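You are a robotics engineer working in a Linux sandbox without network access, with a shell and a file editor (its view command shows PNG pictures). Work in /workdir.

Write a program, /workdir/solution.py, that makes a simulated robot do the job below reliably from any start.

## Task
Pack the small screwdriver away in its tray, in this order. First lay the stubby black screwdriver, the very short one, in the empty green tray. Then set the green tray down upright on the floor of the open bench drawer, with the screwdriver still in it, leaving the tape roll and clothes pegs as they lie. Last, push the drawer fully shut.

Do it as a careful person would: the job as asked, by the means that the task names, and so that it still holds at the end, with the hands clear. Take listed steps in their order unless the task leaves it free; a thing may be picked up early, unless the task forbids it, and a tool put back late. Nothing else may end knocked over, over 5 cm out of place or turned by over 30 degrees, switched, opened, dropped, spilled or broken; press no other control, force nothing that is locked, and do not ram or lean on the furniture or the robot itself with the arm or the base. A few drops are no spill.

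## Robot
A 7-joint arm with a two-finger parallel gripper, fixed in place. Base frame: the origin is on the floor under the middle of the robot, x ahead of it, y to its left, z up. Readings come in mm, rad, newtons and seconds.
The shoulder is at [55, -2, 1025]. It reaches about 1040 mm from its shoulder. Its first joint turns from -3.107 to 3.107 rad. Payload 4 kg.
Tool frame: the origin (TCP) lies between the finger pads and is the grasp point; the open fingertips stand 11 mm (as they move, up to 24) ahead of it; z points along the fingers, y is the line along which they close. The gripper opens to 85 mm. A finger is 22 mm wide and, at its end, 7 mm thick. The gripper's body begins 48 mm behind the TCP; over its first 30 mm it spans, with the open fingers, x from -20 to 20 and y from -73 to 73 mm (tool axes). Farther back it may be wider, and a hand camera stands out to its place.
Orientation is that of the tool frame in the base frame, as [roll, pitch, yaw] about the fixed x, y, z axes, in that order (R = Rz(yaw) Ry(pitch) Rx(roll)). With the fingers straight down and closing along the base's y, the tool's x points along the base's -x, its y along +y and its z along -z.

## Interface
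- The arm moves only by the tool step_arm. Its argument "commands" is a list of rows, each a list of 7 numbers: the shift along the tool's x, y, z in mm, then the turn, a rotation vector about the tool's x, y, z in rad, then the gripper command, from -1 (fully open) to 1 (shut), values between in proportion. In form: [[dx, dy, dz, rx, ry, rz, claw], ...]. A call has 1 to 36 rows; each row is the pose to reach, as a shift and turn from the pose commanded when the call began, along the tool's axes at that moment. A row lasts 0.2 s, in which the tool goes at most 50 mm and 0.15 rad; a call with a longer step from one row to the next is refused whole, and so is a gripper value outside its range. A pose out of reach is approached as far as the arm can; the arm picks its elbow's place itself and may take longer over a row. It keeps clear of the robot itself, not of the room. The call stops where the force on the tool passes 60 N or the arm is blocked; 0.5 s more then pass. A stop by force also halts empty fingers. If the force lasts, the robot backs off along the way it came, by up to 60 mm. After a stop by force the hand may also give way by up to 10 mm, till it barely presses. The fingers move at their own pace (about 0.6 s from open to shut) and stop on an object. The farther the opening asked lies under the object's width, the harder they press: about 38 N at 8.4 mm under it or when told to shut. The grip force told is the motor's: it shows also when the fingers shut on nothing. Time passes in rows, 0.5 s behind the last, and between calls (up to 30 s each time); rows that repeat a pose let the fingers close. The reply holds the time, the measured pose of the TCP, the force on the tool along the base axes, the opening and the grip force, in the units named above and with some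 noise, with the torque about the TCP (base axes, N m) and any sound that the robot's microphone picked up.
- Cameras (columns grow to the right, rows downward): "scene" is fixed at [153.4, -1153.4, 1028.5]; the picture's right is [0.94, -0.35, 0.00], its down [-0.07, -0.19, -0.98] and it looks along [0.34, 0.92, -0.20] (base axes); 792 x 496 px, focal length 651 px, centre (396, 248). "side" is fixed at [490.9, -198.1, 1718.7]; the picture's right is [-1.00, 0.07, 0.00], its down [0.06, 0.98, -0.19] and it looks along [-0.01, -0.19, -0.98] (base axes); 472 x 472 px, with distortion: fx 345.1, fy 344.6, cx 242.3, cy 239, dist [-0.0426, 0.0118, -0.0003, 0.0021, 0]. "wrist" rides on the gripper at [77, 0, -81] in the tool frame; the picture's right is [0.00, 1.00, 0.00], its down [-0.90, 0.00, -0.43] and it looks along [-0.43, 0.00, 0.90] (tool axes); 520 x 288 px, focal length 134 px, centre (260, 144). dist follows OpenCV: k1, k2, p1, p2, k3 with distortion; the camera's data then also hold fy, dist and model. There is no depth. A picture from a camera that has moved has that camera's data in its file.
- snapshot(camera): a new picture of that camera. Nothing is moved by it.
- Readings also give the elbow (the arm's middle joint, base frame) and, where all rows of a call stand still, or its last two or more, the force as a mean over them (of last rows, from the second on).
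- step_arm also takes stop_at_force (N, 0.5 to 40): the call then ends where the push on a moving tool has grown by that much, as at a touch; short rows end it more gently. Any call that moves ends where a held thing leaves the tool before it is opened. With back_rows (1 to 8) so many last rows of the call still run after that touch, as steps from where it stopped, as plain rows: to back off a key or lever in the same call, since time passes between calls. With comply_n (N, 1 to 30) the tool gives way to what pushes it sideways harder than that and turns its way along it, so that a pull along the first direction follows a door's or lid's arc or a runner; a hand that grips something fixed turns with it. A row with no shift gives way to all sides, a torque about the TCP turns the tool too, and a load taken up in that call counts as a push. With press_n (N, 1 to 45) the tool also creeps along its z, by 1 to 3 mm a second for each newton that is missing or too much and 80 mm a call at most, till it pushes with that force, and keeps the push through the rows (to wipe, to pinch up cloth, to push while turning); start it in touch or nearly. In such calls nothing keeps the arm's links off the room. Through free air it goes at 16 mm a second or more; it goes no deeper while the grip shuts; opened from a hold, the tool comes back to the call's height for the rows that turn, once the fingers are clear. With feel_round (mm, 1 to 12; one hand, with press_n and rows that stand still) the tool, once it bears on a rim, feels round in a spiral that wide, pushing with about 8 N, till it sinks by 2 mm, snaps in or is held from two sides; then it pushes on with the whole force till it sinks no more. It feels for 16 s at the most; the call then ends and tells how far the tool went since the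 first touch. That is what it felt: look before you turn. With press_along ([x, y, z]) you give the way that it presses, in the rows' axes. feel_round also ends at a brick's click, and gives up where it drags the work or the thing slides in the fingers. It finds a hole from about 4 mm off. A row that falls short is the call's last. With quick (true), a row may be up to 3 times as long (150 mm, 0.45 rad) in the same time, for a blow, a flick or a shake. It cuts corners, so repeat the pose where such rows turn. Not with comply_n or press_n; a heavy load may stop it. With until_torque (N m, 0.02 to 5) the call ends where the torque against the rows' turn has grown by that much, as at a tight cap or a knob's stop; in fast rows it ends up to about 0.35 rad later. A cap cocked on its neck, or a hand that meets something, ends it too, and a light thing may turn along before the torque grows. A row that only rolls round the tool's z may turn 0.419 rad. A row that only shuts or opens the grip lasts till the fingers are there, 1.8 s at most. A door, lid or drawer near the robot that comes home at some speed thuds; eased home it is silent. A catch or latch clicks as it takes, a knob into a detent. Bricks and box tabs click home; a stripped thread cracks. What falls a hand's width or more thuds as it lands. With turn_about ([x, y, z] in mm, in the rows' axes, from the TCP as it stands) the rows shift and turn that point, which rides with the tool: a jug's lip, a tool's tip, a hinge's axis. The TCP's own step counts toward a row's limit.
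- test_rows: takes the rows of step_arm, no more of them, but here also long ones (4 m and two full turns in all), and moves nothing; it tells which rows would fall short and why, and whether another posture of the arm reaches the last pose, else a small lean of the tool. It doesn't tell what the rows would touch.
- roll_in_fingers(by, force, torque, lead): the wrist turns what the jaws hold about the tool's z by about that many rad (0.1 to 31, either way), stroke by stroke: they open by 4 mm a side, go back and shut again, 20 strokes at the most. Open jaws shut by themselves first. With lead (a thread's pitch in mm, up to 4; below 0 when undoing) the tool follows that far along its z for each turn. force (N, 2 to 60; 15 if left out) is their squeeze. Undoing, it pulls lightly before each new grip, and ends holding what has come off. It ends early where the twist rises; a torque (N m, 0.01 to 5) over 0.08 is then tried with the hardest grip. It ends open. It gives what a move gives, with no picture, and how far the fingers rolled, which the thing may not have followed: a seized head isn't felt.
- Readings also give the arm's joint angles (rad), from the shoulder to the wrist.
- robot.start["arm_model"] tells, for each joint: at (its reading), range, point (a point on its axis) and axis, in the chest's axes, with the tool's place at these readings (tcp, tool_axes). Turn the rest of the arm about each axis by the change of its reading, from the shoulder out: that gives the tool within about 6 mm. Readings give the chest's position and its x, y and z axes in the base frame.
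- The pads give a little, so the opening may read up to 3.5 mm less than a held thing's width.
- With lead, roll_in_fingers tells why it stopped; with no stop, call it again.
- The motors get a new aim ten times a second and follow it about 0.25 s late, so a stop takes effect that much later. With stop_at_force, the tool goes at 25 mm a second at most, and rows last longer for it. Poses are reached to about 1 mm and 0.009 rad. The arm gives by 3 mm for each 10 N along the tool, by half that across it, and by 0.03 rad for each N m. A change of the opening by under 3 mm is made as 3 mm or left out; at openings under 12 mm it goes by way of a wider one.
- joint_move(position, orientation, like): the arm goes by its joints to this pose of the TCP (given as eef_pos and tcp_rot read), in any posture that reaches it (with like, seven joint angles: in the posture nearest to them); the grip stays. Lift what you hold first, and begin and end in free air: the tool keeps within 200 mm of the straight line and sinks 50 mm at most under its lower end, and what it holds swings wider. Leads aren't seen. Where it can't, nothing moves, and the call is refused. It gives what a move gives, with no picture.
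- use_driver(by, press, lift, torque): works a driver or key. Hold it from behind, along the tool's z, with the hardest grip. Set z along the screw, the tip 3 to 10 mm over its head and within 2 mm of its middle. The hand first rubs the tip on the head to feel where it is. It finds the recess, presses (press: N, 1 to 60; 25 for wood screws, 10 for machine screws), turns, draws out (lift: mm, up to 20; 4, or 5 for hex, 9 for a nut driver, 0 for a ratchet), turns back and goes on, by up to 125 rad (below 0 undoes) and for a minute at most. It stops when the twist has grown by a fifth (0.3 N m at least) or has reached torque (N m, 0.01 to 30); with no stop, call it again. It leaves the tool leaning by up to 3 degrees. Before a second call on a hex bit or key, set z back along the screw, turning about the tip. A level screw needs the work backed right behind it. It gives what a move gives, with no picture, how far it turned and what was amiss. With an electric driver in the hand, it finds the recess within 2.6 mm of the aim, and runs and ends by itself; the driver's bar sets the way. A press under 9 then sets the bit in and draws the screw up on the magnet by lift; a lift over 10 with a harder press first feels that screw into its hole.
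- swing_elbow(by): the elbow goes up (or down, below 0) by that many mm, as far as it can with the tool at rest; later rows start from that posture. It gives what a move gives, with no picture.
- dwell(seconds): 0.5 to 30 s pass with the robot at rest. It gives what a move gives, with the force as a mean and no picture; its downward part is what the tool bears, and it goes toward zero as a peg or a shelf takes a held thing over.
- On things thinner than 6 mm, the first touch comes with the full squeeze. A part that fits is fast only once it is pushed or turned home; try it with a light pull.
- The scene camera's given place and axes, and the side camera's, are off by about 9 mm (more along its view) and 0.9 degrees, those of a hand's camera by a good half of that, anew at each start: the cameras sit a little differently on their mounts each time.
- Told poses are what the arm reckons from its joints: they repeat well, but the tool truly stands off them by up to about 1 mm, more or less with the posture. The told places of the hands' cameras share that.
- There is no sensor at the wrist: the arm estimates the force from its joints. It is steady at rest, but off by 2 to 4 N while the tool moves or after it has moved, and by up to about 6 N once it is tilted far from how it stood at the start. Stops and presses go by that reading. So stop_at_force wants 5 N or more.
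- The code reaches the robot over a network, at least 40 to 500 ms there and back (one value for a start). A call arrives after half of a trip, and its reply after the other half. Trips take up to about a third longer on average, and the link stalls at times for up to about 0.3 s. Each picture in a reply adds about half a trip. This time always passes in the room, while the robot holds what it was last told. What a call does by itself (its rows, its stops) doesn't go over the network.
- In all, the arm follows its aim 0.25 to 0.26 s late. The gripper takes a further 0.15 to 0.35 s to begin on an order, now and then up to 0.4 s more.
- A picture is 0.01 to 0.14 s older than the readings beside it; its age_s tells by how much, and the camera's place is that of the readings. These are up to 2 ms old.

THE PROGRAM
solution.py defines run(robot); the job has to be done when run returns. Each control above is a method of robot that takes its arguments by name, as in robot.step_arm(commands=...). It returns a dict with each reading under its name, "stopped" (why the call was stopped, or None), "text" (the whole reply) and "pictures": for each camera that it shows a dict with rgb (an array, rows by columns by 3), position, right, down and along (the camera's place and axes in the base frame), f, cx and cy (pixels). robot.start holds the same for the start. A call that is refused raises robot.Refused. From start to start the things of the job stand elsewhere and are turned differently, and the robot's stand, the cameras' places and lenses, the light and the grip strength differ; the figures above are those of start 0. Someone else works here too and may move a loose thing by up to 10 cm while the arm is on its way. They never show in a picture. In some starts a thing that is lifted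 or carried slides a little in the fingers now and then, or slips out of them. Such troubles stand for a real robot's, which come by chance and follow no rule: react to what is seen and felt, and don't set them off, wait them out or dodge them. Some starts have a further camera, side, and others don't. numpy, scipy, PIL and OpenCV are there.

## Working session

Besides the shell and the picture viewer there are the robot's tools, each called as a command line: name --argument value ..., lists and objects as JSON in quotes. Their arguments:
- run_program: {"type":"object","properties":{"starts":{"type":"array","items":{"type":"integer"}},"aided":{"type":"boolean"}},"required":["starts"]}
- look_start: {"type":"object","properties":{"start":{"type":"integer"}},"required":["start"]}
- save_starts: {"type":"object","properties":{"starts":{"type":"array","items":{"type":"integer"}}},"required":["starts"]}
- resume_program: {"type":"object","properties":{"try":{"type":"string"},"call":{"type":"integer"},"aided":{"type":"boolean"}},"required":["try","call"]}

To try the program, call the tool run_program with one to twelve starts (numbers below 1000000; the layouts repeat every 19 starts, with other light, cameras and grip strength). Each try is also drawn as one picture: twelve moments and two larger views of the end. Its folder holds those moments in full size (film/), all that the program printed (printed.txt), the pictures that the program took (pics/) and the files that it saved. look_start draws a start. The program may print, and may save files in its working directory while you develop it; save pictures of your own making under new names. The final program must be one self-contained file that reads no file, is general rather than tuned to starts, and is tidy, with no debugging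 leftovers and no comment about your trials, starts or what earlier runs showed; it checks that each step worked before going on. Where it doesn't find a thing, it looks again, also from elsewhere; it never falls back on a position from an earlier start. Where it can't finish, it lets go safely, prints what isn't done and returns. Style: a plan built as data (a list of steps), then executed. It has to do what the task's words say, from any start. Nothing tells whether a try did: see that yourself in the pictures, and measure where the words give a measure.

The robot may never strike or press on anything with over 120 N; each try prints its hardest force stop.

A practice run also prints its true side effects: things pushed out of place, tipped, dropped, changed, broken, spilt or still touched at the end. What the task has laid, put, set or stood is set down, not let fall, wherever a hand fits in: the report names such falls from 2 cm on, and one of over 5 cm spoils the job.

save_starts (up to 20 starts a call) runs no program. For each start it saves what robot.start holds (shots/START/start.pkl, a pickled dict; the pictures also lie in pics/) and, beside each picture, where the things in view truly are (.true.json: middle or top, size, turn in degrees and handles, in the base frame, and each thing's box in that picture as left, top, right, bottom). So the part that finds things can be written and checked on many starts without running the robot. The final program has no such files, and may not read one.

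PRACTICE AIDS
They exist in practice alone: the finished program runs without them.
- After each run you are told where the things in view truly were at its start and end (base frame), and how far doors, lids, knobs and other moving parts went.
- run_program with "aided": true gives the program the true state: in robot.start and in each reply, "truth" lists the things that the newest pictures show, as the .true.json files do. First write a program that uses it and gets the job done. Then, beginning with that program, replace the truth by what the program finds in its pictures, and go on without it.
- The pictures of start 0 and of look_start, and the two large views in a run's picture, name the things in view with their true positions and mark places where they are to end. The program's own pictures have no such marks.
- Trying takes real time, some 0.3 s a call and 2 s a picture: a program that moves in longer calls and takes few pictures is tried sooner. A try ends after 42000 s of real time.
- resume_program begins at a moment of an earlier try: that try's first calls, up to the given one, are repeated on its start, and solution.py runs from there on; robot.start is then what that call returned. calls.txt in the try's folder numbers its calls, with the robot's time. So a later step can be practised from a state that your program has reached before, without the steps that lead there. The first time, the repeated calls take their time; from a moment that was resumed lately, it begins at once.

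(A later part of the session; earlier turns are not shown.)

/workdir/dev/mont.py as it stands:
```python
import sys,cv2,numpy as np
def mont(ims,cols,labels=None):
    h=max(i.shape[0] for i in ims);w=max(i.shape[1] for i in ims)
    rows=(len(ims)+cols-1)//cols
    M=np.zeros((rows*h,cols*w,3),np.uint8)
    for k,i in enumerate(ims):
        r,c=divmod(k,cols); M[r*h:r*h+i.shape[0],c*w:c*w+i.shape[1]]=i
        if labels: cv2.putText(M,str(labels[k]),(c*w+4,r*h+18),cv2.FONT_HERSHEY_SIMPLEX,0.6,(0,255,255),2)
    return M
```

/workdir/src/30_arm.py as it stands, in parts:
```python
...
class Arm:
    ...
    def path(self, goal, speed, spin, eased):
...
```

run_program --starts '[1,2,3,4,5,7,8,9,10,11,12,18]' --aided true

```text
start 1: the program ran to its end; ended at 98 s after 57 calls; force stops 0; side effects: none; picture: runs/005_start1/film.png
truly, at the start (base frame, mm): stubby screwdriver middle [150.0, 653.0, 765.0], turned 0.0 degrees; the green parts tray top [367.0, 681.0, 753.0], turned -157.0 degrees; green parts tray middle [367.0, 681.0, 762.0], turned -157.0 degrees; the right bench drawer top [371.0, 490.0, 600.0], turned 0.0 degrees; right bench drawer middle [371.0, 485.0, 623.0], slid to 250.0 (shut 0.0, open 330.0); jaw of the blue spare peg middle [352.0, 420.0, 615.0], turned to -0.0 degrees (shut 0.0, open 22.0); clothes peg middle [347.0, 420.0, 601.0], turned 0.0 degrees
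truly, at the end (base frame, mm): stubby screwdriver middle [496.0, 690.0, 619.0], turned 0.0 degrees; green parts tray middle [496.0, 689.0, 612.0], turned -90.0 degrees; right bench drawer middle [371.0, 735.0, 623.0], slid to -0.0 (shut 0.0, open 330.0); jaw of the blue spare peg middle [352.0, 670.0, 615.0], turned to -0.0 degrees (shut 0.0, open 22.0); clothes peg middle [347.0, 670.0, 601.0], turned 0.0 degrees; jaw of the red spare peg middle [362.0, 720.0, 615.0], turned to -0.0 degrees (shut 0.0, open 22.0)
truly, parts that move: right bench drawer slides from 0 (shut) to 330 (open) mm: 250 at the start, -0 to 250 on the way, -0 at the end; jaw of the blue spare peg turns from 0 (shut) to 22 (open) degrees: -0 at the start, -0 to -0 on the way, -0 at the end; jaw of the red spare peg turns from 0 (shut) to 22 (open) degrees: -0 at the start, -0 to -0 on the way, -0 at the end; jaw of the yellow spare peg turns from 0 (shut) to 22 (open) degrees: -0 at the start, -0 to -0 on the way, -0 at the end
 as much as was asked; the commanded pose now lies on the row's line, as far along as the tool got"]
home stopped in row 20: the force on the tool changed by as much as was asked; the commanded pose now lies on the row's line, as far along as the tool got [250.1  -1.3  -0.5]
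push end [('stubby screwdriver', [496.0, 690.0, 619.0], 0.0, 90, None), ('green parts tray', [496.0, 689.0, 612.0], -90.0, 0, None), ('right bench drawer', [371.0, 735.0, 623.0], None, None, -0.0)]
[-2.8, -3.8, 1.9]
   t93.3 n4 err [-0.2  0.1  0.4] F [-3.2, -1.2, 0.6] w 0.0 34.2 q [-0.1  1.5 -0.9  1.7 -0.2  0.   1.8]  
   t95.2 n6 err [0.2 0.3 0.1] F [-2.8, -2.2, -0.1] w 0.0 33.9 q [-0.1  1.1 -0.9  1.8 -0.3  0.2  1.6]  
   t97.4 n6 err [-0.4  0.5  1.1] F [-1.8, -3.0, 0.5] w 0.0 34.4 q [ 0.4  0.5 -0.4  1.9 -0.3  0.5  1.1]  
shut [('stubby screwdriver', [496.0, 690.0, 619.0], 0.0, 90, None), ('green parts tray', [496.0, 689.0, 612.0], -90.0, 0, None), ('right bench drawer', [371.0, 735.0, 623.0], None, None, -0.0)]
............................................................................................................................................................................................................................................................................................................................................................................................................................................................................................................................................................................................................................................................................................................................................................................................................................................................................................................................................................................................................................................................................................................................................................................................................................................................................................................................................................................................................................................................................................................................................................

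start 2: the program ran to its end; ended at 101 s after 59 calls; force stops 0; side effects: none; picture: runs/005_start2/film.png
truly, at the start (base frame, mm): stubby screwdriver middle [638.0, 426.0, 765.0], turned -45.0 degrees; the green parts tray top [771.0, 329.0, 753.0], turned 165.0 degrees; green parts tray middle [771.0, 329.0, 762.0], turned 165.0 degrees; the right bench drawer top [680.0, 155.0, 600.0], turned -45.0 degrees; right bench drawer middle [676.0, 151.0, 623.0], slid to 250.0 (shut 0.0, open 330.0); masking tape middle [544.0, 262.0, 612.0], turned -45.0 degrees
truly, at the end (base frame, mm): stubby screwdriver middle [931.0, 188.0, 619.0], turned -166.0 degrees; green parts tray middle [931.0, 187.0, 612.0], turned 105.0 degrees; right bench drawer middle [852.0, 328.0, 623.0], slid to -0.0 (shut 0.0, open 330.0); jaw of the blue spare peg middle [793.0, 296.0, 615.0], turned to -0.0 degrees (shut 0.0, open 22.0); clothes peg middle [790.0, 299.0, 601.0], turned -45.0 degrees; jaw of the red spare peg middle [836.0, 324.0, 615.0], turned to -0.0 degrees (shut 0.0, open 22.0)
truly, parts that move: right bench drawer slides from 0 (shut) to 330 (open) mm: 250 at the start, -0 to 250 on the way, -0 at the end; jaw of the blue spare peg turns from 0 (shut) to 22 (open) degrees: -0 at the start, -0 to -0 on the way, -0 at the end; jaw of the red spare peg turns from 0 (shut) to 22 (open) degrees: -0 at the start, -0 to -0 on the way, -0 at the end; jaw of the yellow spare peg turns from 0 (shut) to 22 (open) degrees: -0 at the start, -0 to -0 on the way, -0 at the end; driver bit turns from 0 (shut) to 360 (open) degrees: 0 at the start, 0 to 0 on the way, 0 at the end; left bench drawer slides from 0 (shut) to 330 (open) mm: 0 at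 the start, 0 to 0 on the way, 0 at the end
much as was asked; the commanded pose now lies on the row's line, as far along as the tool got"]
home stopped in row 18: the force on the tool changed by as much as was asked; the commanded pose now lies on the row's line, as far along as the tool got [249.6  -0.7  -0.8]
push end [('stubby screwdriver', [931.0, 188.0, 619.0], -166.0, 90, None), ('green parts tray', [931.0, 187.0, 612.0], 105.0, 0, None), ('right bench drawer', [852.0, 328.0, 623.0], None, None, -0.0)]
[-1.1, -0.8, 0.8]
   t96.6 n4 err [-1.4  1.9  0.1] F [1.2, 3.0, 1.3] w 0.0 15.9 q [-0.7  1.5 -0.8  1.5 -0.9  0.1  2.4]  
   t98.5 n6 err [ 0.7  0.2 -0. ] F [-0.5, 1.1, 1.9] w 0.0 16.5 q [-0.6  1.  -0.6  1.6 -1.   0.4  2.1]  
   t100.4 n6 err [-0.4 -1.  -0.1] F [1.0, 0.1, 1.5] w 0.0 16.0 q [-0.1  0.5 -0.   1.8 -0.6  0.6  1.3]  
shut [('stubby screwdriver', [931.0, 188.0, 619.0], -166.0, 90, None), ('green parts tray', [931.0, 187.0, 612.0], 105.0, 0, None), ('right bench drawer', [852.0, 328.0, 623.0], None, None, -0.0)]
.............................................................................................................................................................................................................................................................................................................................................................................................................................................................................................................................................................................................................................................................................................................................................................................................................................................................................................................................................................................................................................................................................................................................................................................................................................................................................................................................................................................................................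...............................................................................................................................................

start 3: the program ran to its end; ended at 107 s after 58 calls; force stops 0; side effects: none; picture: runs/005_start3/film.png
truly, at the start (base frame, mm): stubby screwdriver middle [674.0, 391.0, 765.0], turned -45.0 degrees; the green parts tray top [846.0, 242.0, 753.0], turned 128.0 degrees; green parts tray middle [846.0, 242.0, 762.0], turned 128.0 degrees; the right bench drawer top [715.0, 119.0, 600.0], turned -45.0 degrees; right bench drawer middle [711.0, 115.0, 623.0], slid to 250.0 (shut 0.0, open 330.0); masking tape middle [580.0, 226.0, 612.0], turned -45.0 degrees; jaw of the blue spare peg middle [652.0, 83.0, 615.0], turned to -0.0 degrees (shut 0.0, open 22.0); clothes peg middle [649.0, 87.0, 601.0], turned -45.0 degrees; jaw of the red spare peg middle [695.0, 112.0, 615.0], turned to -0.0 degrees (shut 0.0, open 22.0)
truly, at the end (base frame, mm): stubby screwdriver middle [968.0, 149.0, 619.0], turned 108.0 degrees; green parts tray middle [965.0, 153.0, 612.0], turned 15.0 degrees; right bench drawer middle [888.0, 292.0, 623.0], slid to -0.0 (shut 0.0, open 330.0); jaw of the blue spare peg middle [829.0, 260.0, 615.0], turned to -0.0 degrees (shut 0.0, open 22.0); clothes peg middle [826.0, 263.0, 601.0], turned -45.0 degrees; jaw of the red spare peg middle [871.0, 289.0, 615.0], turned to -0.0 degrees (shut 0.0, open 22.0)
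truly, parts that move: right bench drawer slides from 0 (shut) to 330 (open) mm: 250 at the start, -0 to 250 on the way, -0 at the end; jaw of the blue spare peg turns from 0 (shut) to 22 (open) degrees: -0 at the start, -0 to -0 on the way, -0 at the end; jaw of the red spare peg turns from 0 (shut) to 22 (open) degrees: -0 at the start, -0 to -0 on the way, -0 at the end; jaw of the yellow spare peg turns from 0 (shut) to 22 (open) degrees: -0 at the start, -0 to -0 on the way, -0 at the end; left front armrest thread slides from 0 (shut) to 0 (open) mm: -0 at the start, -0 to -0 on the way, -0 at the end; left bench drawer slides from 0 (shut) to 330 (open) mm: 0 at the start, 0 to 0 on the way, 0 at the end
much as was asked; the commanded pose now lies on the row's line, as far along as the tool got"]
home stopped in row 19: the force on the tool changed by as much as was asked; the commanded pose now lies on the row's line, as far along as the tool got [249.4  -0.8   0.3]
push end [('stubby screwdriver', [968.0, 149.0, 619.0], 108.0, 90, None), ('green parts tray', [965.0, 153.0, 612.0], 15.0, 0, None), ('right bench drawer', [888.0, 292.0, 623.0], None, None, -0.0)]
[-1.1, 0.9, 0.5]
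   t102.2 n4 err [-0.1  0.7 -0. ] F [0.3, -0.2, 0.9] w 0.0 26.2 q [-0.7  1.5 -0.7  1.3 -0.6  0.3  2. ]  
   t104.1 n6 err [-0.4  0.7  0.3] F [-0.3, 0.2, 1.8] w 0.0 26.4 q [-0.6  1.1 -0.6  1.4 -0.7  0.4  1.8]  
   t106.1 n6 err [-0.3 -0.2  0. ] F [-0.2, -0.1, 1.0] w 0.0 26.5 q [-0.2  0.6 -0.1  1.7 -0.4  0.6  1.2]  
shut [('stubby screwdriver', [968.0, 149.0, 619.0], 108.0, 90, None), ('green parts tray', [965.0, 153.0, 612.0], 15.0, 0, None), ('right bench drawer', [888.0, 292.0, 623.0], None, None, -0.0)]
............................................................................................................................................................................................................................................................................................................................................................................................................................................................................................................................................................................................................................................................................................................................................................................................................................................................................................................................................................................................................................................................................................................................................................................................................................................................................................................................................................................................................................................................................................................................................................

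start 4: the program ran to its end; ended at 84 s after 56 calls; force stops 0; side effects: none; picture: runs/005_start4/film.png
truly, at the start (base frame, mm): stubby screwdriver middle [603.0, 391.0, 765.0], turned -45.0 degrees; the green parts tray top [696.0, 328.0, 753.0], turned 26.0 degrees; green parts tray middle [696.0, 328.0, 762.0], turned 26.0 degrees; the right bench drawer top [644.0, 120.0, 600.0], turned -45.0 degrees; right bench drawer middle [640.0, 116.0, 623.0], slid to 250.0 (shut 0.0, open 330.0)
truly, at the end (base frame, mm): stubby screwdriver middle [874.0, 175.0, 619.0], turned -46.0 degrees; green parts tray middle [873.0, 175.0, 612.0], turned 45.0 degrees; right bench drawer middle [817.0, 293.0, 623.0], slid to -0.0 (shut 0.0, open 330.0); jaw of the blue spare peg middle [758.0, 261.0, 615.0], turned to -0.0 degrees (shut 0.0, open 22.0); clothes peg middle [755.0, 264.0, 601.0], turned -45.0 degrees; jaw of the red spare peg middle [801.0, 289.0, 615.0], turned to -0.0 degrees (shut 0.0, open 22.0)
truly, parts that move: right bench drawer slides from 0 (shut) to 330 (open) mm: 250 at the start, -0 to 250 on the way, -0 at the end; jaw of the blue spare peg turns from 0 (shut) to 22 (open) degrees: -0 at the start, -0 to -0 on the way, -0 at the end; jaw of the red spare peg turns from 0 (shut) to 22 (open) degrees: -0 at the start, -0 to -0 on the way, -0 at the end; jaw of the yellow spare peg turns from 0 (shut) to 22 (open) degrees: -0 at the start, -0 to -0 on the way, -0 at the end; left bench drawer slides from 0 (shut) to 330 (open) mm: 0 at the start, 0 to 0 on the way, 0 at the end
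 as much as was asked; the commanded pose now lies on the row's line, as far along as the tool got"]
home stopped in row 19: the force on the tool changed by as much as was asked; the commanded pose now lies on the row's line, as far along as the tool got [249.4   0.5  -0.9]
push end [('stubby screwdriver', [874.0, 175.0, 619.0], -46.0, 90, None), ('green parts tray', [873.0, 175.0, 612.0], 45.0, 0, None), ('right bench drawer', [817.0, 293.0, 623.0], None, None, -0.0)]
[-1.0, 1.0, -2.9]
   t80.1 n4 err [0.1 1.  0.6] F [0.2, 0.6, -3.1] w 0.0 29.3 q [-0.7  1.3 -0.5  1.6 -1.4  0.3  2.8]  
   t81.8 n6 err [-1.1 -0.3 -0.1] F [-1.3, 0.9, -3.4] w 0.0 29.1 q [-0.6  1.  -0.4  1.7 -1.2  0.5  2.3]  
   t83.6 n6 err [-0.   0.8 -0.4] F [-1.4, 0.4, -3.5] w 0.0 28.8 q [-0.   0.5  0.2  1.9 -0.8  0.6  1.6]  
shut [('stubby screwdriver', [874.0, 175.0, 619.0], -46.0, 90, None), ('green parts tray', [873.0, 175.0, 612.0], 45.0, 0, None), ('right bench drawer', [817.0, 293.0, 623.0], None, None, -0.0)]
.........................................................................................................................................................................................................................................................................................................................................................................................................................................................................................................................................................................................................................................................................................................................................................................................................................................................................................................................................................................................................................................................................................................................................................................................................................................................................................................................................................................................................................................................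...................................................................................................

start 5: the program ran to its end; ended at 99 s after 56 calls; force stops 0; side effects: none; picture: runs/005_start5/film.png
truly, at the start (base frame, mm): stubby screwdriver middle [603.0, 391.0, 765.0], turned -45.0 degrees; the green parts tray top [874.0, 105.0, 753.0], turned 133.0 degrees; green parts tray middle [874.0, 105.0, 762.0], turned 133.0 degrees; the right bench drawer top [644.0, 120.0, 600.0], turned -45.0 degrees; right bench drawer middle [640.0, 116.0, 623.0], slid to 250.0 (shut 0.0, open 330.0)
truly, at the end (base frame, mm): stubby screwdriver middle [904.0, 158.0, 619.0], turned -149.0 degrees; green parts tray middle [902.0, 158.0, 612.0], turned 120.0 degrees; right bench drawer middle [817.0, 293.0, 623.0], slid to -0.0 (shut 0.0, open 330.0); jaw of the blue spare peg middle [758.0, 261.0, 615.0], turned to -0.0 degrees (shut 0.0, open 22.0); clothes peg middle [755.0, 264.0, 601.0], turned -45.0 degrees; jaw of the red spare peg middle [801.0, 289.0, 615.0], turned to -0.0 degrees (shut 0.0, open 22.0)
truly, parts that move: right bench drawer slides from 0 (shut) to 330 (open) mm: 250 at the start, -0 to 250 on the way, -0 at the end; jaw of the blue spare peg turns from 0 (shut) to 22 (open) degrees: -0 at the start, -0 to -0 on the way, -0 at the end; jaw of the red spare peg turns from 0 (shut) to 22 (open) degrees: -0 at the start, -0 to -0 on the way, -0 at the end; jaw of the yellow spare peg turns from 0 (shut) to 22 (open) degrees: -0 at the start, -0 to -0 on the way, -0 at the end
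uch as was asked; the commanded pose now lies on the row's line, as far along as the tool got"]
home stopped in row 19: the force on the tool changed by as much as was asked; the commanded pose now lies on the row's line, as far along as the tool got [249.4  -0.1  -0.1]
push end [('stubby screwdriver', [904.0, 158.0, 619.0], -149.0, 90, None), ('green parts tray', [902.0, 158.0, 612.0], 120.0, 0, None), ('right bench drawer', [817.0, 293.0, 623.0], None, None, -0.0)]
[-1.7, -2.9, 1.3]
   t94.7 n4 err [-0.4  0.8 -0.5] F [2.1, -2.1, 1.5] w 0.0 24.5 q [-0.9  1.5 -0.9  1.6  0.2  0.1  1.4]  
   t96.7 n6 err [ 0.3 -0.6 -0.3] F [2.2, -1.4, 0.8] w 0.0 24.2 q [-0.9  1.2 -0.9  1.7  0.1  0.2  1.2]  
   t98.5 n6 err [-0.4 -0.4 -0.6] F [0.4, -0.6, 1.2] w 0.0 24.3 q [-0.6  0.6 -0.6  1.9 -0.   0.5  0.9]  
shut [('stubby screwdriver', [904.0, 158.0, 619.0], -149.0, 90, None), ('green parts tray', [902.0, 158.0, 612.0], 120.0, 0, None), ('right bench drawer', [817.0, 293.0, 623.0], None, None, -0.0)]
.........................................................................................................................................................................................................................................................................................................................................................................................................................................................................................................................................................................................................................................................................................................................................................................................................................................................................................................................................................................................................................................................................................................................................................................................................................................................................................................................................................................................................................................................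...................................................................................................

start 7: the program ran to its end; ended at 105 s after 58 calls; force stops 0; side effects: none; picture: runs/005_start7/film.png
truly, at the start (base frame, mm): stubby screwdriver middle [150.0, 653.0, 765.0], turned 0.0 degrees; the green parts tray top [335.0, 748.0, 753.0], turned -137.0 degrees; green parts tray middle [335.0, 748.0, 762.0], turned -137.0 degrees; the right bench drawer top [371.0, 490.0, 600.0], turned 0.0 degrees; right bench drawer middle [371.0, 485.0, 623.0], slid to 250.0 (shut 0.0, open 330.0); masking tape middle [200.0, 470.0, 612.0], turned 0.0 degrees
truly, at the end (base frame, mm): stubby screwdriver middle [526.0, 689.0, 619.0], turned -120.0 degrees; green parts tray middle [527.0, 690.0, 612.0], turned 150.0 degrees; right bench drawer middle [371.0, 735.0, 623.0], slid to -0.0 (shut 0.0, open 330.0); jaw of the blue spare peg middle [352.0, 670.0, 615.0], turned to -0.0 degrees (shut 0.0, open 22.0); clothes peg middle [347.0, 670.0, 601.0], turned 0.0 degrees; jaw of the red spare peg middle [362.0, 720.0, 615.0], turned to -0.0 degrees (shut 0.0, open 22.0)
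truly, parts that move: right bench drawer slides from 0 (shut) to 330 (open) mm: 250 at the start, -0 to 250 on the way, -0 at the end; jaw of the blue spare peg turns from 0 (shut) to 22 (open) degrees: -0 at the start, -0 to -0 on the way, -0 at the end; jaw of the red spare peg turns from 0 (shut) to 22 (open) degrees: -0 at the start, -0 to -0 on the way, -0 at the end; jaw of the yellow spare peg turns from 0 (shut) to 22 (open) degrees: -0 at the start, -0 to -0 on the way, -0 at the end; left front armrest thread slides from 0 (shut) to 0 (open) mm: -0 at the start, -0 to -0 on the way, -0 at the end
s asked; the commanded pose now lies on the row's line, as far along as the tool got"]
home stopped in row 19: the force on the tool changed by as much as was asked; the commanded pose now lies on the row's line, as far along as the tool got [249.9  -0.7   1.2]
push end [('stubby screwdriver', [526.0, 689.0, 619.0], -120.0, 90, None), ('green parts tray', [527.0, 690.0, 612.0], 150.0, 0, None), ('right bench drawer', [371.0, 735.0, 623.0], None, None, -0.0)]
[-1.9, -4.2, -0.8]
   t100.4 n4 err [-0.3 -0.1 -0.1] F [-2.4, -1.6, -0.3] w 0.0 21.3 q [-0.1  1.5 -0.9  1.7 -0.4  0.   2. ]  
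   t102.4 n6 err [-0.4  1.1 -1. ] F [0.1, -1.3, -1.5] w 0.0 22.3 q [-0.1  1.1 -0.8  1.8 -0.6  0.2  1.9]  
   t104.5 n6 err [ 0.3 -0.6  0.7] F [-1.2, -1.4, -1.0] w 0.0 21.7 q [ 0.5  0.5 -0.3  2.  -0.5  0.5  1.3]  
shut [('stubby screwdriver', [526.0, 689.0, 619.0], -120.0, 90, None), ('green parts tray', [527.0, 690.0, 612.0], 150.0, 0, None), ('right bench drawer', [371.0, 735.0, 623.0], None, None, -0.0)]
............................................................................................................................................................................................................................................................................................................................................................................................................................................................................................................................................................................................................................................................................................................................................................................................................................................................................................................................................................................................................................................................................................................................................................................................................................................................................................................................................................................................................................................................................................................................................................

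start 8: the program ran to its end; ended at 96 s after 58 calls; force stops 0; side effects: none; picture: runs/005_start8/film.png
truly, at the start (base frame, mm): stubby screwdriver middle [603.0, 320.0, 765.0], turned -45.0 degrees; the green parts tray top [779.0, 267.0, 753.0], turned -114.0 degrees; green parts tray middle [779.0, 267.0, 762.0], turned -114.0 degrees; the right bench drawer top [644.0, 49.0, 600.0], turned -45.0 degrees; right bench drawer middle [640.0, 45.0, 623.0], slid to 250.0 (shut 0.0, open 330.0)
truly, at the end (base frame, mm): stubby screwdriver middle [889.0, 75.0, 619.0], turned -45.0 degrees; green parts tray middle [889.0, 73.0, 612.0], turned -135.0 degrees; right bench drawer middle [817.0, 222.0, 623.0], slid to -0.0 (shut 0.0, open 330.0); jaw of the blue spare peg middle [758.0, 190.0, 615.0], turned to -0.0 degrees (shut 0.0, open 22.0); clothes peg middle [755.0, 193.0, 601.0], turned -45.0 degrees; jaw of the red spare peg middle [801.0, 218.0, 615.0], turned to -0.0 degrees (shut 0.0, open 22.0)
truly, parts that move: right bench drawer slides from 0 (shut) to 330 (open) mm: 250 at the start, -0 to 250 on the way, -0 at the end; jaw of the blue spare peg turns from 0 (shut) to 22 (open) degrees: -0 at the start, -0 to -0 on the way, -0 at the end; jaw of the red spare peg turns from 0 (shut) to 22 (open) degrees: -0 at the start, -0 to -0 on the way, -0 at the end; jaw of the yellow spare peg turns from 0 (shut) to 22 (open) degrees: -0 at the start, -0 to -0 on the way, -0 at the end
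h as was asked; the commanded pose now lies on the row's line, as far along as the tool got"]
home stopped in row 18: the force on the tool changed by as much as was asked; the commanded pose now lies on the row's line, as far along as the tool got [249.2  -0.7   0.6]
push end [('stubby screwdriver', [889.0, 75.0, 619.0], -45.0, 90, None), ('green parts tray', [889.0, 73.0, 612.0], -135.0, 0, None), ('right bench drawer', [817.0, 222.0, 623.0], None, None, -0.0)]
[-1.8, -2.1, -1.1]
   t91.9 n4 err [ 0.   1.3 -0.7] F [-1.2, -2.7, -0.8] w 0.0 20.4 q [-1.   1.5 -0.9  1.5  0.1  0.3  1.6]  
   t93.8 n6 err [-0.7 -0.5  0.3] F [-1.2, -1.9, -1.2] w 0.0 20.1 q [-1.   1.2 -0.9  1.6 -0.   0.4  1.4]  
   t95.6 n6 err [ 0.7 -0.7  0.8] F [0.0, -2.1, -1.8] w 0.0 20.3 q [-0.8  0.6 -0.7  1.8 -0.   0.6  1.1]  
shut [('stubby screwdriver', [889.0, 75.0, 619.0], -45.0, 90, None), ('green parts tray', [889.0, 73.0, 612.0], -135.0, 0, None), ('right bench drawer', [817.0, 222.0, 623.0], None, None, -0.0)]
.........................................................................................................................................................................................................................................................................................................................................................................................................................................................................................................................................................................................................................................................................................................................................................................................................................................................................................................................................................................................................................................................................................................................................................................................................................................................................................................................................................................................................................................................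...................................................................................................

start 9: the program ran to its end; ended at 93 s after 55 calls; force stops 0; side effects: none; picture: runs/005_start9/film.png
truly, at the start (base frame, mm): stubby screwdriver middle [150.0, 653.0, 765.0], turned 0.0 degrees; the green parts tray top [166.0, 820.0, 753.0], turned 129.0 degrees; green parts tray middle [166.0, 820.0, 762.0], turned 129.0 degrees; the right bench drawer top [371.0, 490.0, 600.0], turned 0.0 degrees; right bench drawer middle [371.0, 485.0, 623.0], slid to 250.0 (shut 0.0, open 330.0); masking tape middle [200.0, 470.0, 612.0], turned 0.0 degrees; jaw of the blue spare peg middle [352.0, 420.0, 615.0], turned to -0.0 degrees (shut 0.0, open 22.0); jaw of the red spare peg middle [362.0, 470.0, 615.0], turned to -0.0 degrees (shut 0.0, open 22.0); clothes peg middle [347.0, 420.0, 601.0], turned 0.0 degrees; clothes peg middle [358.0, 470.0, 601.0], turned 10.0 degrees; jaw of the yellow spare peg middle [372.0, 521.0, 615.0], turned to -0.0 degrees (shut 0.0, open 22.0); clothes peg middle [368.0, 519.0, 601.0], turned 20.0 degrees
truly, at the end (base frame, mm): stubby screwdriver middle [530.0, 686.0, 619.0], turned -61.0 degrees; green parts tray middle [525.0, 690.0, 612.0], turned 30.0 degrees; right bench drawer middle [371.0, 735.0, 623.0], slid to -0.0 (shut 0.0, open 330.0); jaw of the blue spare peg middle [352.0, 670.0, 615.0], turned to -0.0 degrees (shut 0.0, open 22.0); clothes peg middle [347.0, 670.0, 601.0], turned 0.0 degrees; jaw of the red spare peg middle [362.0, 720.0, 615.0], turned to -0.0 degrees (shut 0.0, open 22.0)
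truly, parts that move: right bench drawer slides from 0 (shut) to 330 (open) mm: 250 at the start, -0 to 250 on the way, -0 at the end; jaw of the blue spare peg turns from 0 (shut) to 22 (open) degrees: -0 at the start, -0 to -0 on the way, -0 at the end; jaw of the red spare peg turns from 0 (shut) to 22 (open) degrees: -0 at the start, -0 to -0 on the way, -0 at the end; jaw of the yellow spare peg turns from 0 (shut) to 22 (open) degrees: -0 at the start, -0 to -0 on the way, -0 at the end; left front armrest thread slides from 0 (shut) to 0 (open) mm: -0 at the start, -0 to -0 on the way, -0 at the end; driver bit turns from 0 (shut) to 360 (open) degrees: 0 at the start, 0 to 0 on the way, 0 at the end
 as much as was asked; the commanded pose now lies on the row's line, as far along as the tool got"]
home stopped in row 19: the force on the tool changed by as much as was asked; the commanded pose now lies on the row's line, as far along as the tool got [250.2  -0.6  -0. ]
push end [('stubby screwdriver', [530.0, 686.0, 619.0], -61.0, 90, None), ('green parts tray', [525.0, 690.0, 612.0], 30.0, 0, None), ('right bench drawer', [371.0, 735.0, 623.0], None, None, -0.0)]
[2.6, -1.4, -0.6]
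   t89.1 n4 err [-1.1 -0.3 -0.8] F [3.2, 0.4, -2.2] w 0.0 23.3 q [-0.1  1.5 -0.9  1.7 -0.6  0.   2.2]  
   t90.9 n6 err [0.2 0.6 0.2] F [2.4, -0.2, -1.9] w 0.0 23.5 q [-0.   1.1 -0.8  1.8 -0.8  0.2  2.1]  
   t92.8 n6 err [ 0.4 -0.6  0.3] F [4.4, -1.9, -3.2] w 0.0 23.2 q [ 0.5  0.4 -0.2  2.  -0.6  0.5  1.4]  
shut [('stubby screwdriver', [530.0, 686.0, 619.0], -61.0, 90, None), ('green parts tray', [525.0, 690.0, 612.0], 30.0, 0, None), ('right bench drawer', [371.0, 735.0, 623.0], None, None, -0.0)]
............................................................................................................................................................................................................................................................................................................................................................................................................................................................................................................................................................................................................................................................................................................................................................................................................................................................................................................................................................................................................................................................................................................................................................................................................................................................................................................................................................................................................................................................................................................................................................

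start 10: the program ran to its end; ended at 90 s after 58 calls; force stops 0; side effects: none; picture: runs/005_start10/film.png
truly, at the start (base frame, mm): stubby screwdriver middle [638.0, 356.0, 765.0], turned -45.0 degrees; the green parts tray top [704.0, 231.0, 753.0], turned 63.0 degrees; green parts tray middle [704.0, 231.0, 762.0], turned 63.0 degrees; the right bench drawer top [680.0, 84.0, 600.0], turned -45.0 degrees; right bench drawer middle [676.0, 80.0, 623.0], slid to 250.0 (shut 0.0, open 330.0)
truly, at the end (base frame, mm): stubby screwdriver middle [910.0, 136.0, 619.0], turned -44.0 degrees; green parts tray middle [910.0, 135.0, 612.0], turned 45.0 degrees; right bench drawer middle [853.0, 257.0, 623.0], slid to -0.0 (shut 0.0, open 330.0); jaw of the blue spare peg middle [793.0, 225.0, 615.0], turned to -0.0 degrees (shut 0.0, open 22.0); jaw of the red spare peg middle [836.0, 254.0, 615.0], turned to -0.0 degrees (shut 0.0, open 22.0)
truly, parts that move: right bench drawer slides from 0 (shut) to 330 (open) mm: 250 at the start, -0 to 250 on the way, -0 at the end; jaw of the blue spare peg turns from 0 (shut) to 22 (open) degrees: -0 at the start, -0 to -0 on the way, -0 at the end; jaw of the red spare peg turns from 0 (shut) to 22 (open) degrees: -0 at the start, -0 to -0 on the way, -0 at the end; jaw of the yellow spare peg turns from 0 (shut) to 22 (open) degrees: -0 at the start, -0 to -0 on the way, -0 at the end; left bench drawer slides from 0 (shut) to 330 (open) mm: 0 at the start, 0 to 0 on the way, 0 at the end
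 as much as was asked; the commanded pose now lies on the row's line, as far along as the tool got"]
home stopped in row 19: the force on the tool changed by as much as was asked; the commanded pose now lies on the row's line, as far along as the tool got [250.7  -0.6  -0.1]
push end [('stubby screwdriver', [910.0, 136.0, 619.0], -44.0, 90, None), ('green parts tray', [910.0, 135.0, 612.0], 45.0, 0, None), ('right bench drawer', [853.0, 257.0, 623.0], None, None, -0.0)]
[-2.1, 0.6, -0.9]
   t86.2 n4 err [-0.1  0.5 -1. ] F [-1.9, 1.1, -1.3] w 0.0 33.2 q [-0.8  1.5 -0.9  1.4 -0.1  0.2  1.7]  
   t88.0 n6 err [0.4 0.7 0.9] F [-1.0, 1.1, 0.2] w 0.0 33.3 q [-0.9  1.2 -0.9  1.5 -0.2  0.4  1.5]  
   t89.7 n6 err [-0.6 -0.4 -0.1] F [-1.7, 1.2, -0.8] w 0.0 33.9 q [-0.5  0.6 -0.5  1.8 -0.2  0.6  1.1]  
shut [('stubby screwdriver', [910.0, 136.0, 619.0], -44.0, 90, None), ('green parts tray', [910.0, 135.0, 612.0], 45.0, 0, None), ('right bench drawer', [853.0, 257.0, 623.0], None, None, -0.0)]
.........................................................................................................................................................................................................................................................................................................................................................................................................................................................................................................................................................................................................................................................................................................................................................................................................................................................................................................................................................................................................................................................................................................................................................................................................................................................................................................................................................................................................................................................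...................................................................................................

start 11: the program ran to its end; ended at 108 s after 56 calls; force stops 0; side effects: none; picture: runs/005_start11/film.png
truly, at the start (base frame, mm): stubby screwdriver middle [886.0, -108.0, 765.0], turned -135.0 degrees; the green parts tray top [771.0, -386.0, 753.0], turned -19.0 degrees; green parts tray middle [771.0, -386.0, 762.0], turned -19.0 degrees; the right bench drawer top [614.0, -149.0, 600.0], turned -135.0 degrees; right bench drawer middle [610.0, -145.0, 623.0], slid to 250.0 (shut 0.0, open 330.0)
truly, at the end (base frame, mm): stubby screwdriver middle [645.0, -400.0, 619.0], turned 165.0 degrees; green parts tray middle [646.0, -399.0, 612.0], turned -105.0 degrees; right bench drawer middle [787.0, -322.0, 623.0], slid to -0.0 (shut 0.0, open 330.0); jaw of the blue spare peg middle [755.0, -263.0, 615.0], turned to -0.0 degrees (shut 0.0, open 22.0); jaw of the red spare peg middle [784.0, -306.0, 615.0], turned to -0.0 degrees (shut 0.0, open 22.0)
truly, parts that move: right bench drawer slides from 0 (shut) to 330 (open) mm: 250 at the start, -0 to 250 on the way, -0 at the end; jaw of the blue spare peg turns from 0 (shut) to 22 (open) degrees: -0 at the start, -0 to -0 on the way, -0 at the end; jaw of the red spare peg turns from 0 (shut) to 22 (open) degrees: -0 at the start, -0 to -0 on the way, -0 at the end; jaw of the yellow spare peg turns from 0 (shut) to 22 (open) degrees: -0 at the start, -0 to -0 on the way, -0 at the end; tilt tension knob turns from 0 (shut) to 1080 (open) degrees: 360 at the start, 360 to 360 on the way, 360 at the end
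 asked; the commanded pose now lies on the row's line, as far along as the tool got"]
home stopped in row 20: the force on the tool changed by as much as was asked; the commanded pose now lies on the row's line, as far along as the tool got [250.6   0.7  -0.7]
push end [('stubby screwdriver', [645.0, -400.0, 619.0], 165.0, 90, None), ('green parts tray', [646.0, -399.0, 612.0], -105.0, 0, None), ('right bench drawer', [787.0, -322.0, 623.0], None, None, -0.0)]
[-3.1, 0.3, -1.4]
   t103.0 n4 err [0.5 0.9 0.5] F [-0.5, 0.0, -0.4] w 0.0 26.5 q [ 0.   1.3 -0.4  1.8  2.   1.2 -2.8]  
   t105.0 n6 err [ 0.8 -0.6 -0.1] F [-0.8, -0.1, -1.2] w 0.0 26.2 q [-0.   0.9 -0.5  1.9  1.8  1.1 -2.5]  
   t107.1 n6 err [-0.  -0.1  0.1] F [-0.8, -0.5, 0.9] w 0.0 25.9 q [-0.5  0.6 -0.9  2.   1.2  0.9 -1.9]  
shut [('stubby screwdriver', [645.0, -400.0, 619.0], 165.0, 90, None), ('green parts tray', [646.0, -399.0, 612.0], -105.0, 0, None), ('right bench drawer', [787.0, -322.0, 623.0], None, None, -0.0)]
.........................................................................................................................................................................................................................................................................................................................................................................................................................................................................................................................................................................................................................................................................................................................................................................................................................................................................................................................................................................................................................................................................................................................................................................................................................................................................................................................................................................................................................................................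...................................................................................................

start 12: the program ran to its end; ended at 86 s after 56 calls; force stops 0; side effects: none; picture: runs/005_start12/film.png
truly, at the start (base frame, mm): stubby screwdriver middle [532.0, 391.0, 765.0], turned -45.0 degrees; the green parts tray top [626.0, 288.0, 753.0], turned 46.0 degrees; green parts tray middle [626.0, 288.0, 762.0], turned 46.0 degrees; the right bench drawer top [574.0, 120.0, 600.0], turned -45.0 degrees; right bench drawer middle [570.0, 116.0, 623.0], slid to 250.0 (shut 0.0, open 330.0); masking tape middle [438.0, 226.0, 612.0], turned -45.0 degrees; jaw of the blue spare peg middle [510.0, 84.0, 615.0], turned to -0.0 degrees (shut 0.0, open 22.0); jaw of the red spare peg middle [553.0, 112.0, 615.0], turned to -0.0 degrees (shut 0.0, open 22.0); clothes peg middle [507.0, 87.0, 601.0], turned -45.0 degrees
truly, at the end (base frame, mm): stubby screwdriver middle [806.0, 173.0, 619.0], turned -45.0 degrees; green parts tray middle [804.0, 172.0, 612.0], turned 45.0 degrees; right bench drawer middle [746.0, 293.0, 623.0], slid to -0.0 (shut 0.0, open 330.0); jaw of the blue spare peg middle [687.0, 261.0, 615.0], turned to -0.0 degrees (shut 0.0, open 22.0); clothes peg middle [684.0, 264.0, 601.0], turned -45.0 degrees; jaw of the red spare peg middle [730.0, 289.0, 615.0], turned to -0.0 degrees (shut 0.0, open 22.0)
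truly, parts that move: right bench drawer slides from 0 (shut) to 330 (open) mm: 250 at the start, -0 to 250 on the way, -0 at the end; jaw of the blue spare peg turns from 0 (shut) to 22 (open) degrees: -0 at the start, -0 to -0 on the way, -0 at the end; jaw of the red spare peg turns from 0 (shut) to 22 (open) degrees: -0 at the start, -0 to -0 on the way, -0 at the end; jaw of the yellow spare peg turns from 0 (shut) to 22 (open) degrees: -0 at the start, -0 to -0 on the way, -0 at the end
much as was asked; the commanded pose now lies on the row's line, as far along as the tool got"]
home stopped in row 17: the force on the tool changed by as much as was asked; the commanded pose now lies on the row's line, as far along as the tool got [249.9   0.2   0.1]
push end [('stubby screwdriver', [806.0, 173.0, 619.0], -45.0, 90, None), ('green parts tray', [804.0, 172.0, 612.0], 45.0, 0, None), ('right bench drawer', [746.0, 293.0, 623.0], None, None, -0.0)]
[-2.2, -1.6, 0.3]
   t81.3 n4 err [-0.4 -0.  -0.2] F [-1.0, -2.1, 0.2] w 0.0 34.3 q [-1.   1.5 -0.9  1.8 -0.8 -0.1  2.5]  
   t83.3 n6 err [ 0.8 -0.   0.7] F [-2.0, -2.7, -1.3] w 0.0 34.5 q [-1.   1.1 -0.8  1.9 -1.   0.2  2.4]  
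   t85.3 n6 err [ 0.4 -1.1  0.2] F [1.9, -0.8, 0.3] w 0.0 34.6 q [-0.2  0.4 -0.1  2.1 -0.7  0.5  1.6]  
shut [('stubby screwdriver', [806.0, 173.0, 619.0], -45.0, 90, None), ('green parts tray', [804.0, 172.0, 612.0], 45.0, 0, None), ('right bench drawer', [746.0, 293.0, 623.0], None, None, -0.0)]
............................................................................................................................................................................................................................................................................................................................................................................................................................................................................................................................................................................................................................................................................................................................................................................................................................................................................................................................................................................................................................................................................................................................................................................................................................................................................................................................................................................................................................................................................................................................................................

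start 18: the program ran to its end; ended at 119 s after 58 calls; force stops 0; side effects: none; picture: runs/005_start18/film.png
truly, at the start (base frame, mm): stubby screwdriver middle [461.0, 674.0, 765.0], turned -45.0 degrees; the green parts tray top [698.0, 423.0, 753.0], turned 128.0 degrees; green parts tray middle [698.0, 423.0, 762.0], turned 128.0 degrees; the right bench drawer top [503.0, 402.0, 600.0], turned -45.0 degrees; right bench drawer middle [499.0, 398.0, 623.0], slid to 250.0 (shut 0.0, open 330.0)
truly, at the end (base frame, mm): stubby screwdriver middle [763.0, 423.0, 619.0], turned 107.0 degrees; green parts tray middle [762.0, 424.0, 612.0], turned 15.0 degrees; right bench drawer middle [676.0, 575.0, 623.0], slid to -0.0 (shut 0.0, open 330.0); jaw of the blue spare peg middle [616.0, 543.0, 615.0], turned to -0.0 degrees (shut 0.0, open 22.0); clothes peg middle [613.0, 547.0, 601.0], turned -45.0 degrees
truly, parts that move: right bench drawer slides from 0 (shut) to 330 (open) mm: 250 at the start, -0 to 250 on the way, -0 at the end; jaw of the blue spare peg turns from 0 (shut) to 22 (open) degrees: -0 at the start, -0 to -0 on the way, -0 at the end; jaw of the red spare peg turns from 0 (shut) to 22 (open) degrees: -0 at the start, -0 to -0 on the way, -0 at the end; jaw of the yellow spare peg turns from 0 (shut) to 22 (open) degrees: -0 at the start, -0 to -0 on the way, -0 at the end; left bench drawer slides from 0 (shut) to 330 (open) mm: 0 at the start, 0 to 0 on the way, 0 at the end
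h as was asked; the commanded pose now lies on the row's line, as far along as the tool got"]
home stopped in row 19: the force on the tool changed by as much as was asked; the commanded pose now lies on the row's line, as far along as the tool got [251.2   0.4  -0.7]
push end [('stubby screwdriver', [763.0, 423.0, 619.0], 107.0, 90, None), ('green parts tray', [762.0, 424.0, 612.0], 15.0, 0, None), ('right bench drawer', [676.0, 575.0, 623.0], None, None, -0.0)]
[-3.2, -3.4, -0.4]
   t113.3 n4 err [-0.8  1.  -0.3] F [-2.8, -1.2, 2.0] w 0.0 29.4 q [-0.5  1.5 -0.8  1.9  0.3 -0.3  1.1]  
   t115.5 n6 err [ 0.3 -0.5 -0.1] F [-2.8, -1.8, 0.9] w 0.0 29.8 q [-0.5  1.1 -0.9  2.   0.2 -0.1  1. ]  
   t118.4 n9 err [-0.1 -0.8  1.1] F [-1.6, 0.4, 0.6] w 0.0 29.7 q [ 0.8  0.4  0.1  2.1 -0.3  0.2  0.4]  
shut [('stubby screwdriver', [763.0, 423.0, 619.0], 107.0, 90, None), ('green parts tray', [762.0, 424.0, 612.0], 15.0, 0, None), ('right bench drawer', [676.0, 575.0, 623.0], None, None, -0.0)]
.........................................................................................................................................................................................................................................................................................................................................................................................................................................................................................................................................................................................................................................................................................................................................................................................................................................................................................................................................................................................................................................................................................................................................................................................................................................................................................................................................................................................................................................................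...................................................................................................
```

```bash
cd /workdir && cat > dev/alog.py <<'E'
from common import *
import glob
from scipy.spatial.transform import Rotation
for d in sorted(glob.glob('/workdir/runs/005_start*')):
    L=pickle.load(open(d+'/log.pkl','rb')); s=d.split('_')[-1]+': '
    prev={}
    for e in L:
        T={t['name']:t for t in e['truth']}
        for n,tags in (('stubby screwdriver',('driver gripped','driver lifted','driver over tray','driver in tray')),('green parts tray',('tray gripped','tray lifted','tray over drawer','tray low','tray set'))):
            if n not in T: continue
            c=np.array(T[n]['centre'])
            if e['tag'] in tags:
                l=(c-e['pose'][:3,3])@e['pose'][:3,:3]
                if n+'h' in prev and np.linalg.norm(l-prev[n+'h'])>2.2: s+=f" [{e['tag']} slid {l-prev[n+'h']} tilt {T[n]['tilt']}]"
                prev[n+'h']=l
            elif n in prev and n+'h' not in prev and np.linalg.norm(c-prev[n])>3 and not(n[0]=='s' and e['tag'].startswith('tray')): s+=f" [{e['tag']} {n[:5]} moved {c-prev[n]}]"
            prev[n]=c
    print(s)
E
python3 dev/alog.py; grep -h -B1 "^push None" runs/005*/printed.txt | grep "  t" | cut -c1-75; grep -c thud runs/005*/printed.txt | tr '\n' ' '; grep -h "out of reach" runs/005*/printed.txt | cut -c1-250
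python3 -c "
import sys; sys.path.insert(0,'dev')
from common import *
L=pickle.load(open('runs/005_start3/log.pkl','rb'))
L=[e for e in L if e['cam']=='wrist' and e['tag'] not in ('driver gripped','tray gripped','tray set')]
cv2.imwrite('dev/a.png',mont([e['pic']['rgb'][...,::-1] for e in L],4,[e['tag'] for e in L]))"
```

```text
start1:  [driver hover stubb moved [76. 42.  0.]]
start10:  [driver hover stubb moved [58. 44.  0.]]
start11: 
start12:  [tray over drawer slid [-0.6 -0.7  4.2] tilt 1] [tray low slid [-0.6  1.2  3.8] tilt 1]
start18:  [tray over drawer slid [-1.9  0.8  2.8] tilt 4]
start2:  [driver hover stubb moved [24. 97.  0.]]
start3: 
start4: 
start5: 
start7:  [driver hover stubb moved [ 58. -39.   0.]]
start8:  [driver hover stubb moved [ 51. -27.   0.]]
start9:  [loaded tray green moved [-2. -3.  0.]]
   t85.1 n22 err [-0.  -7.1 -0.7] F [-7.1, -19.2, 7.5] w 0.0 33.1 q [ 0.1  
   t79.3 n22 err [-3.6 -4.4  0.6] F [-11.3, -5.1, 2.0] w 0.0 31.6 q [-0.7  
   t94.4 n22 err [-5.9  6.5 -0.6] F [-12.6, 8.4, 3.3] w 0.0 22.9 q [-0.1  1
   t74.2 n22 err [-3.1 -2.8 -0. ] F [-8.7, -8.1, 3.5] w 0.0 32.7 q [-0.9  1
   t104.5 n22 err [-6.1 -5.2  0.2] F [-13.7, -11.9, 4.5] w 0.0 29.9 q [-0.3
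   t88.9 n22 err [-3.9 -4.3 -0.2] F [-10.5, -4.7, 4.7] w 0.0 10.5 q [-0.5  
   t94.3 n22 err [-4.3 -5.6 -0. ] F [-13.2, -7.6, 3.8] w 0.0 22.4 q [-0.5  
   t73.0 n22 err [-5.1 -5.3 -0.2] F [-12.3, -7.1, 1.9] w 0.0 26.5 q [-0.5  
   t87.0 n22 err [-4.4 -5.  -0. ] F [-8.6, -8.7, 4.7] w 0.0 19.9 q [-0.7  1
   t92.0 n22 err [-0.  -7.6  0.2] F [-4.7, -16.5, 1.0] w 0.0 21.5 q [ 0.1  
   t84.6 n22 err [-3.9 -4.3  0.3] F [-9.7, -7.9, 2.6] w 0.0 15.0 q [-0.8  1
   t81.6 n22 err [ 0.6 -6.1  0.5] F [-0.9, -13.1, 2.6] w 0.0 18.8 q [ 0.1  
runs/005_start1/printed.txt:1 runs/005_start10/printed.txt:1 runs/005_start11/printed.txt:1 runs/005_start12/printed.txt:0 runs/005_start18/printed.txt:0 runs/005_start2/printed.txt:1 runs/005_start3/printed.txt:1 runs/005_start4/printed.txt:0 runs/005_start5/printed.txt:1 runs/005_start7/printed.txt:0 runs/005_start8/printed.txt:1 runs/005_start9/printed.txt:1 
```

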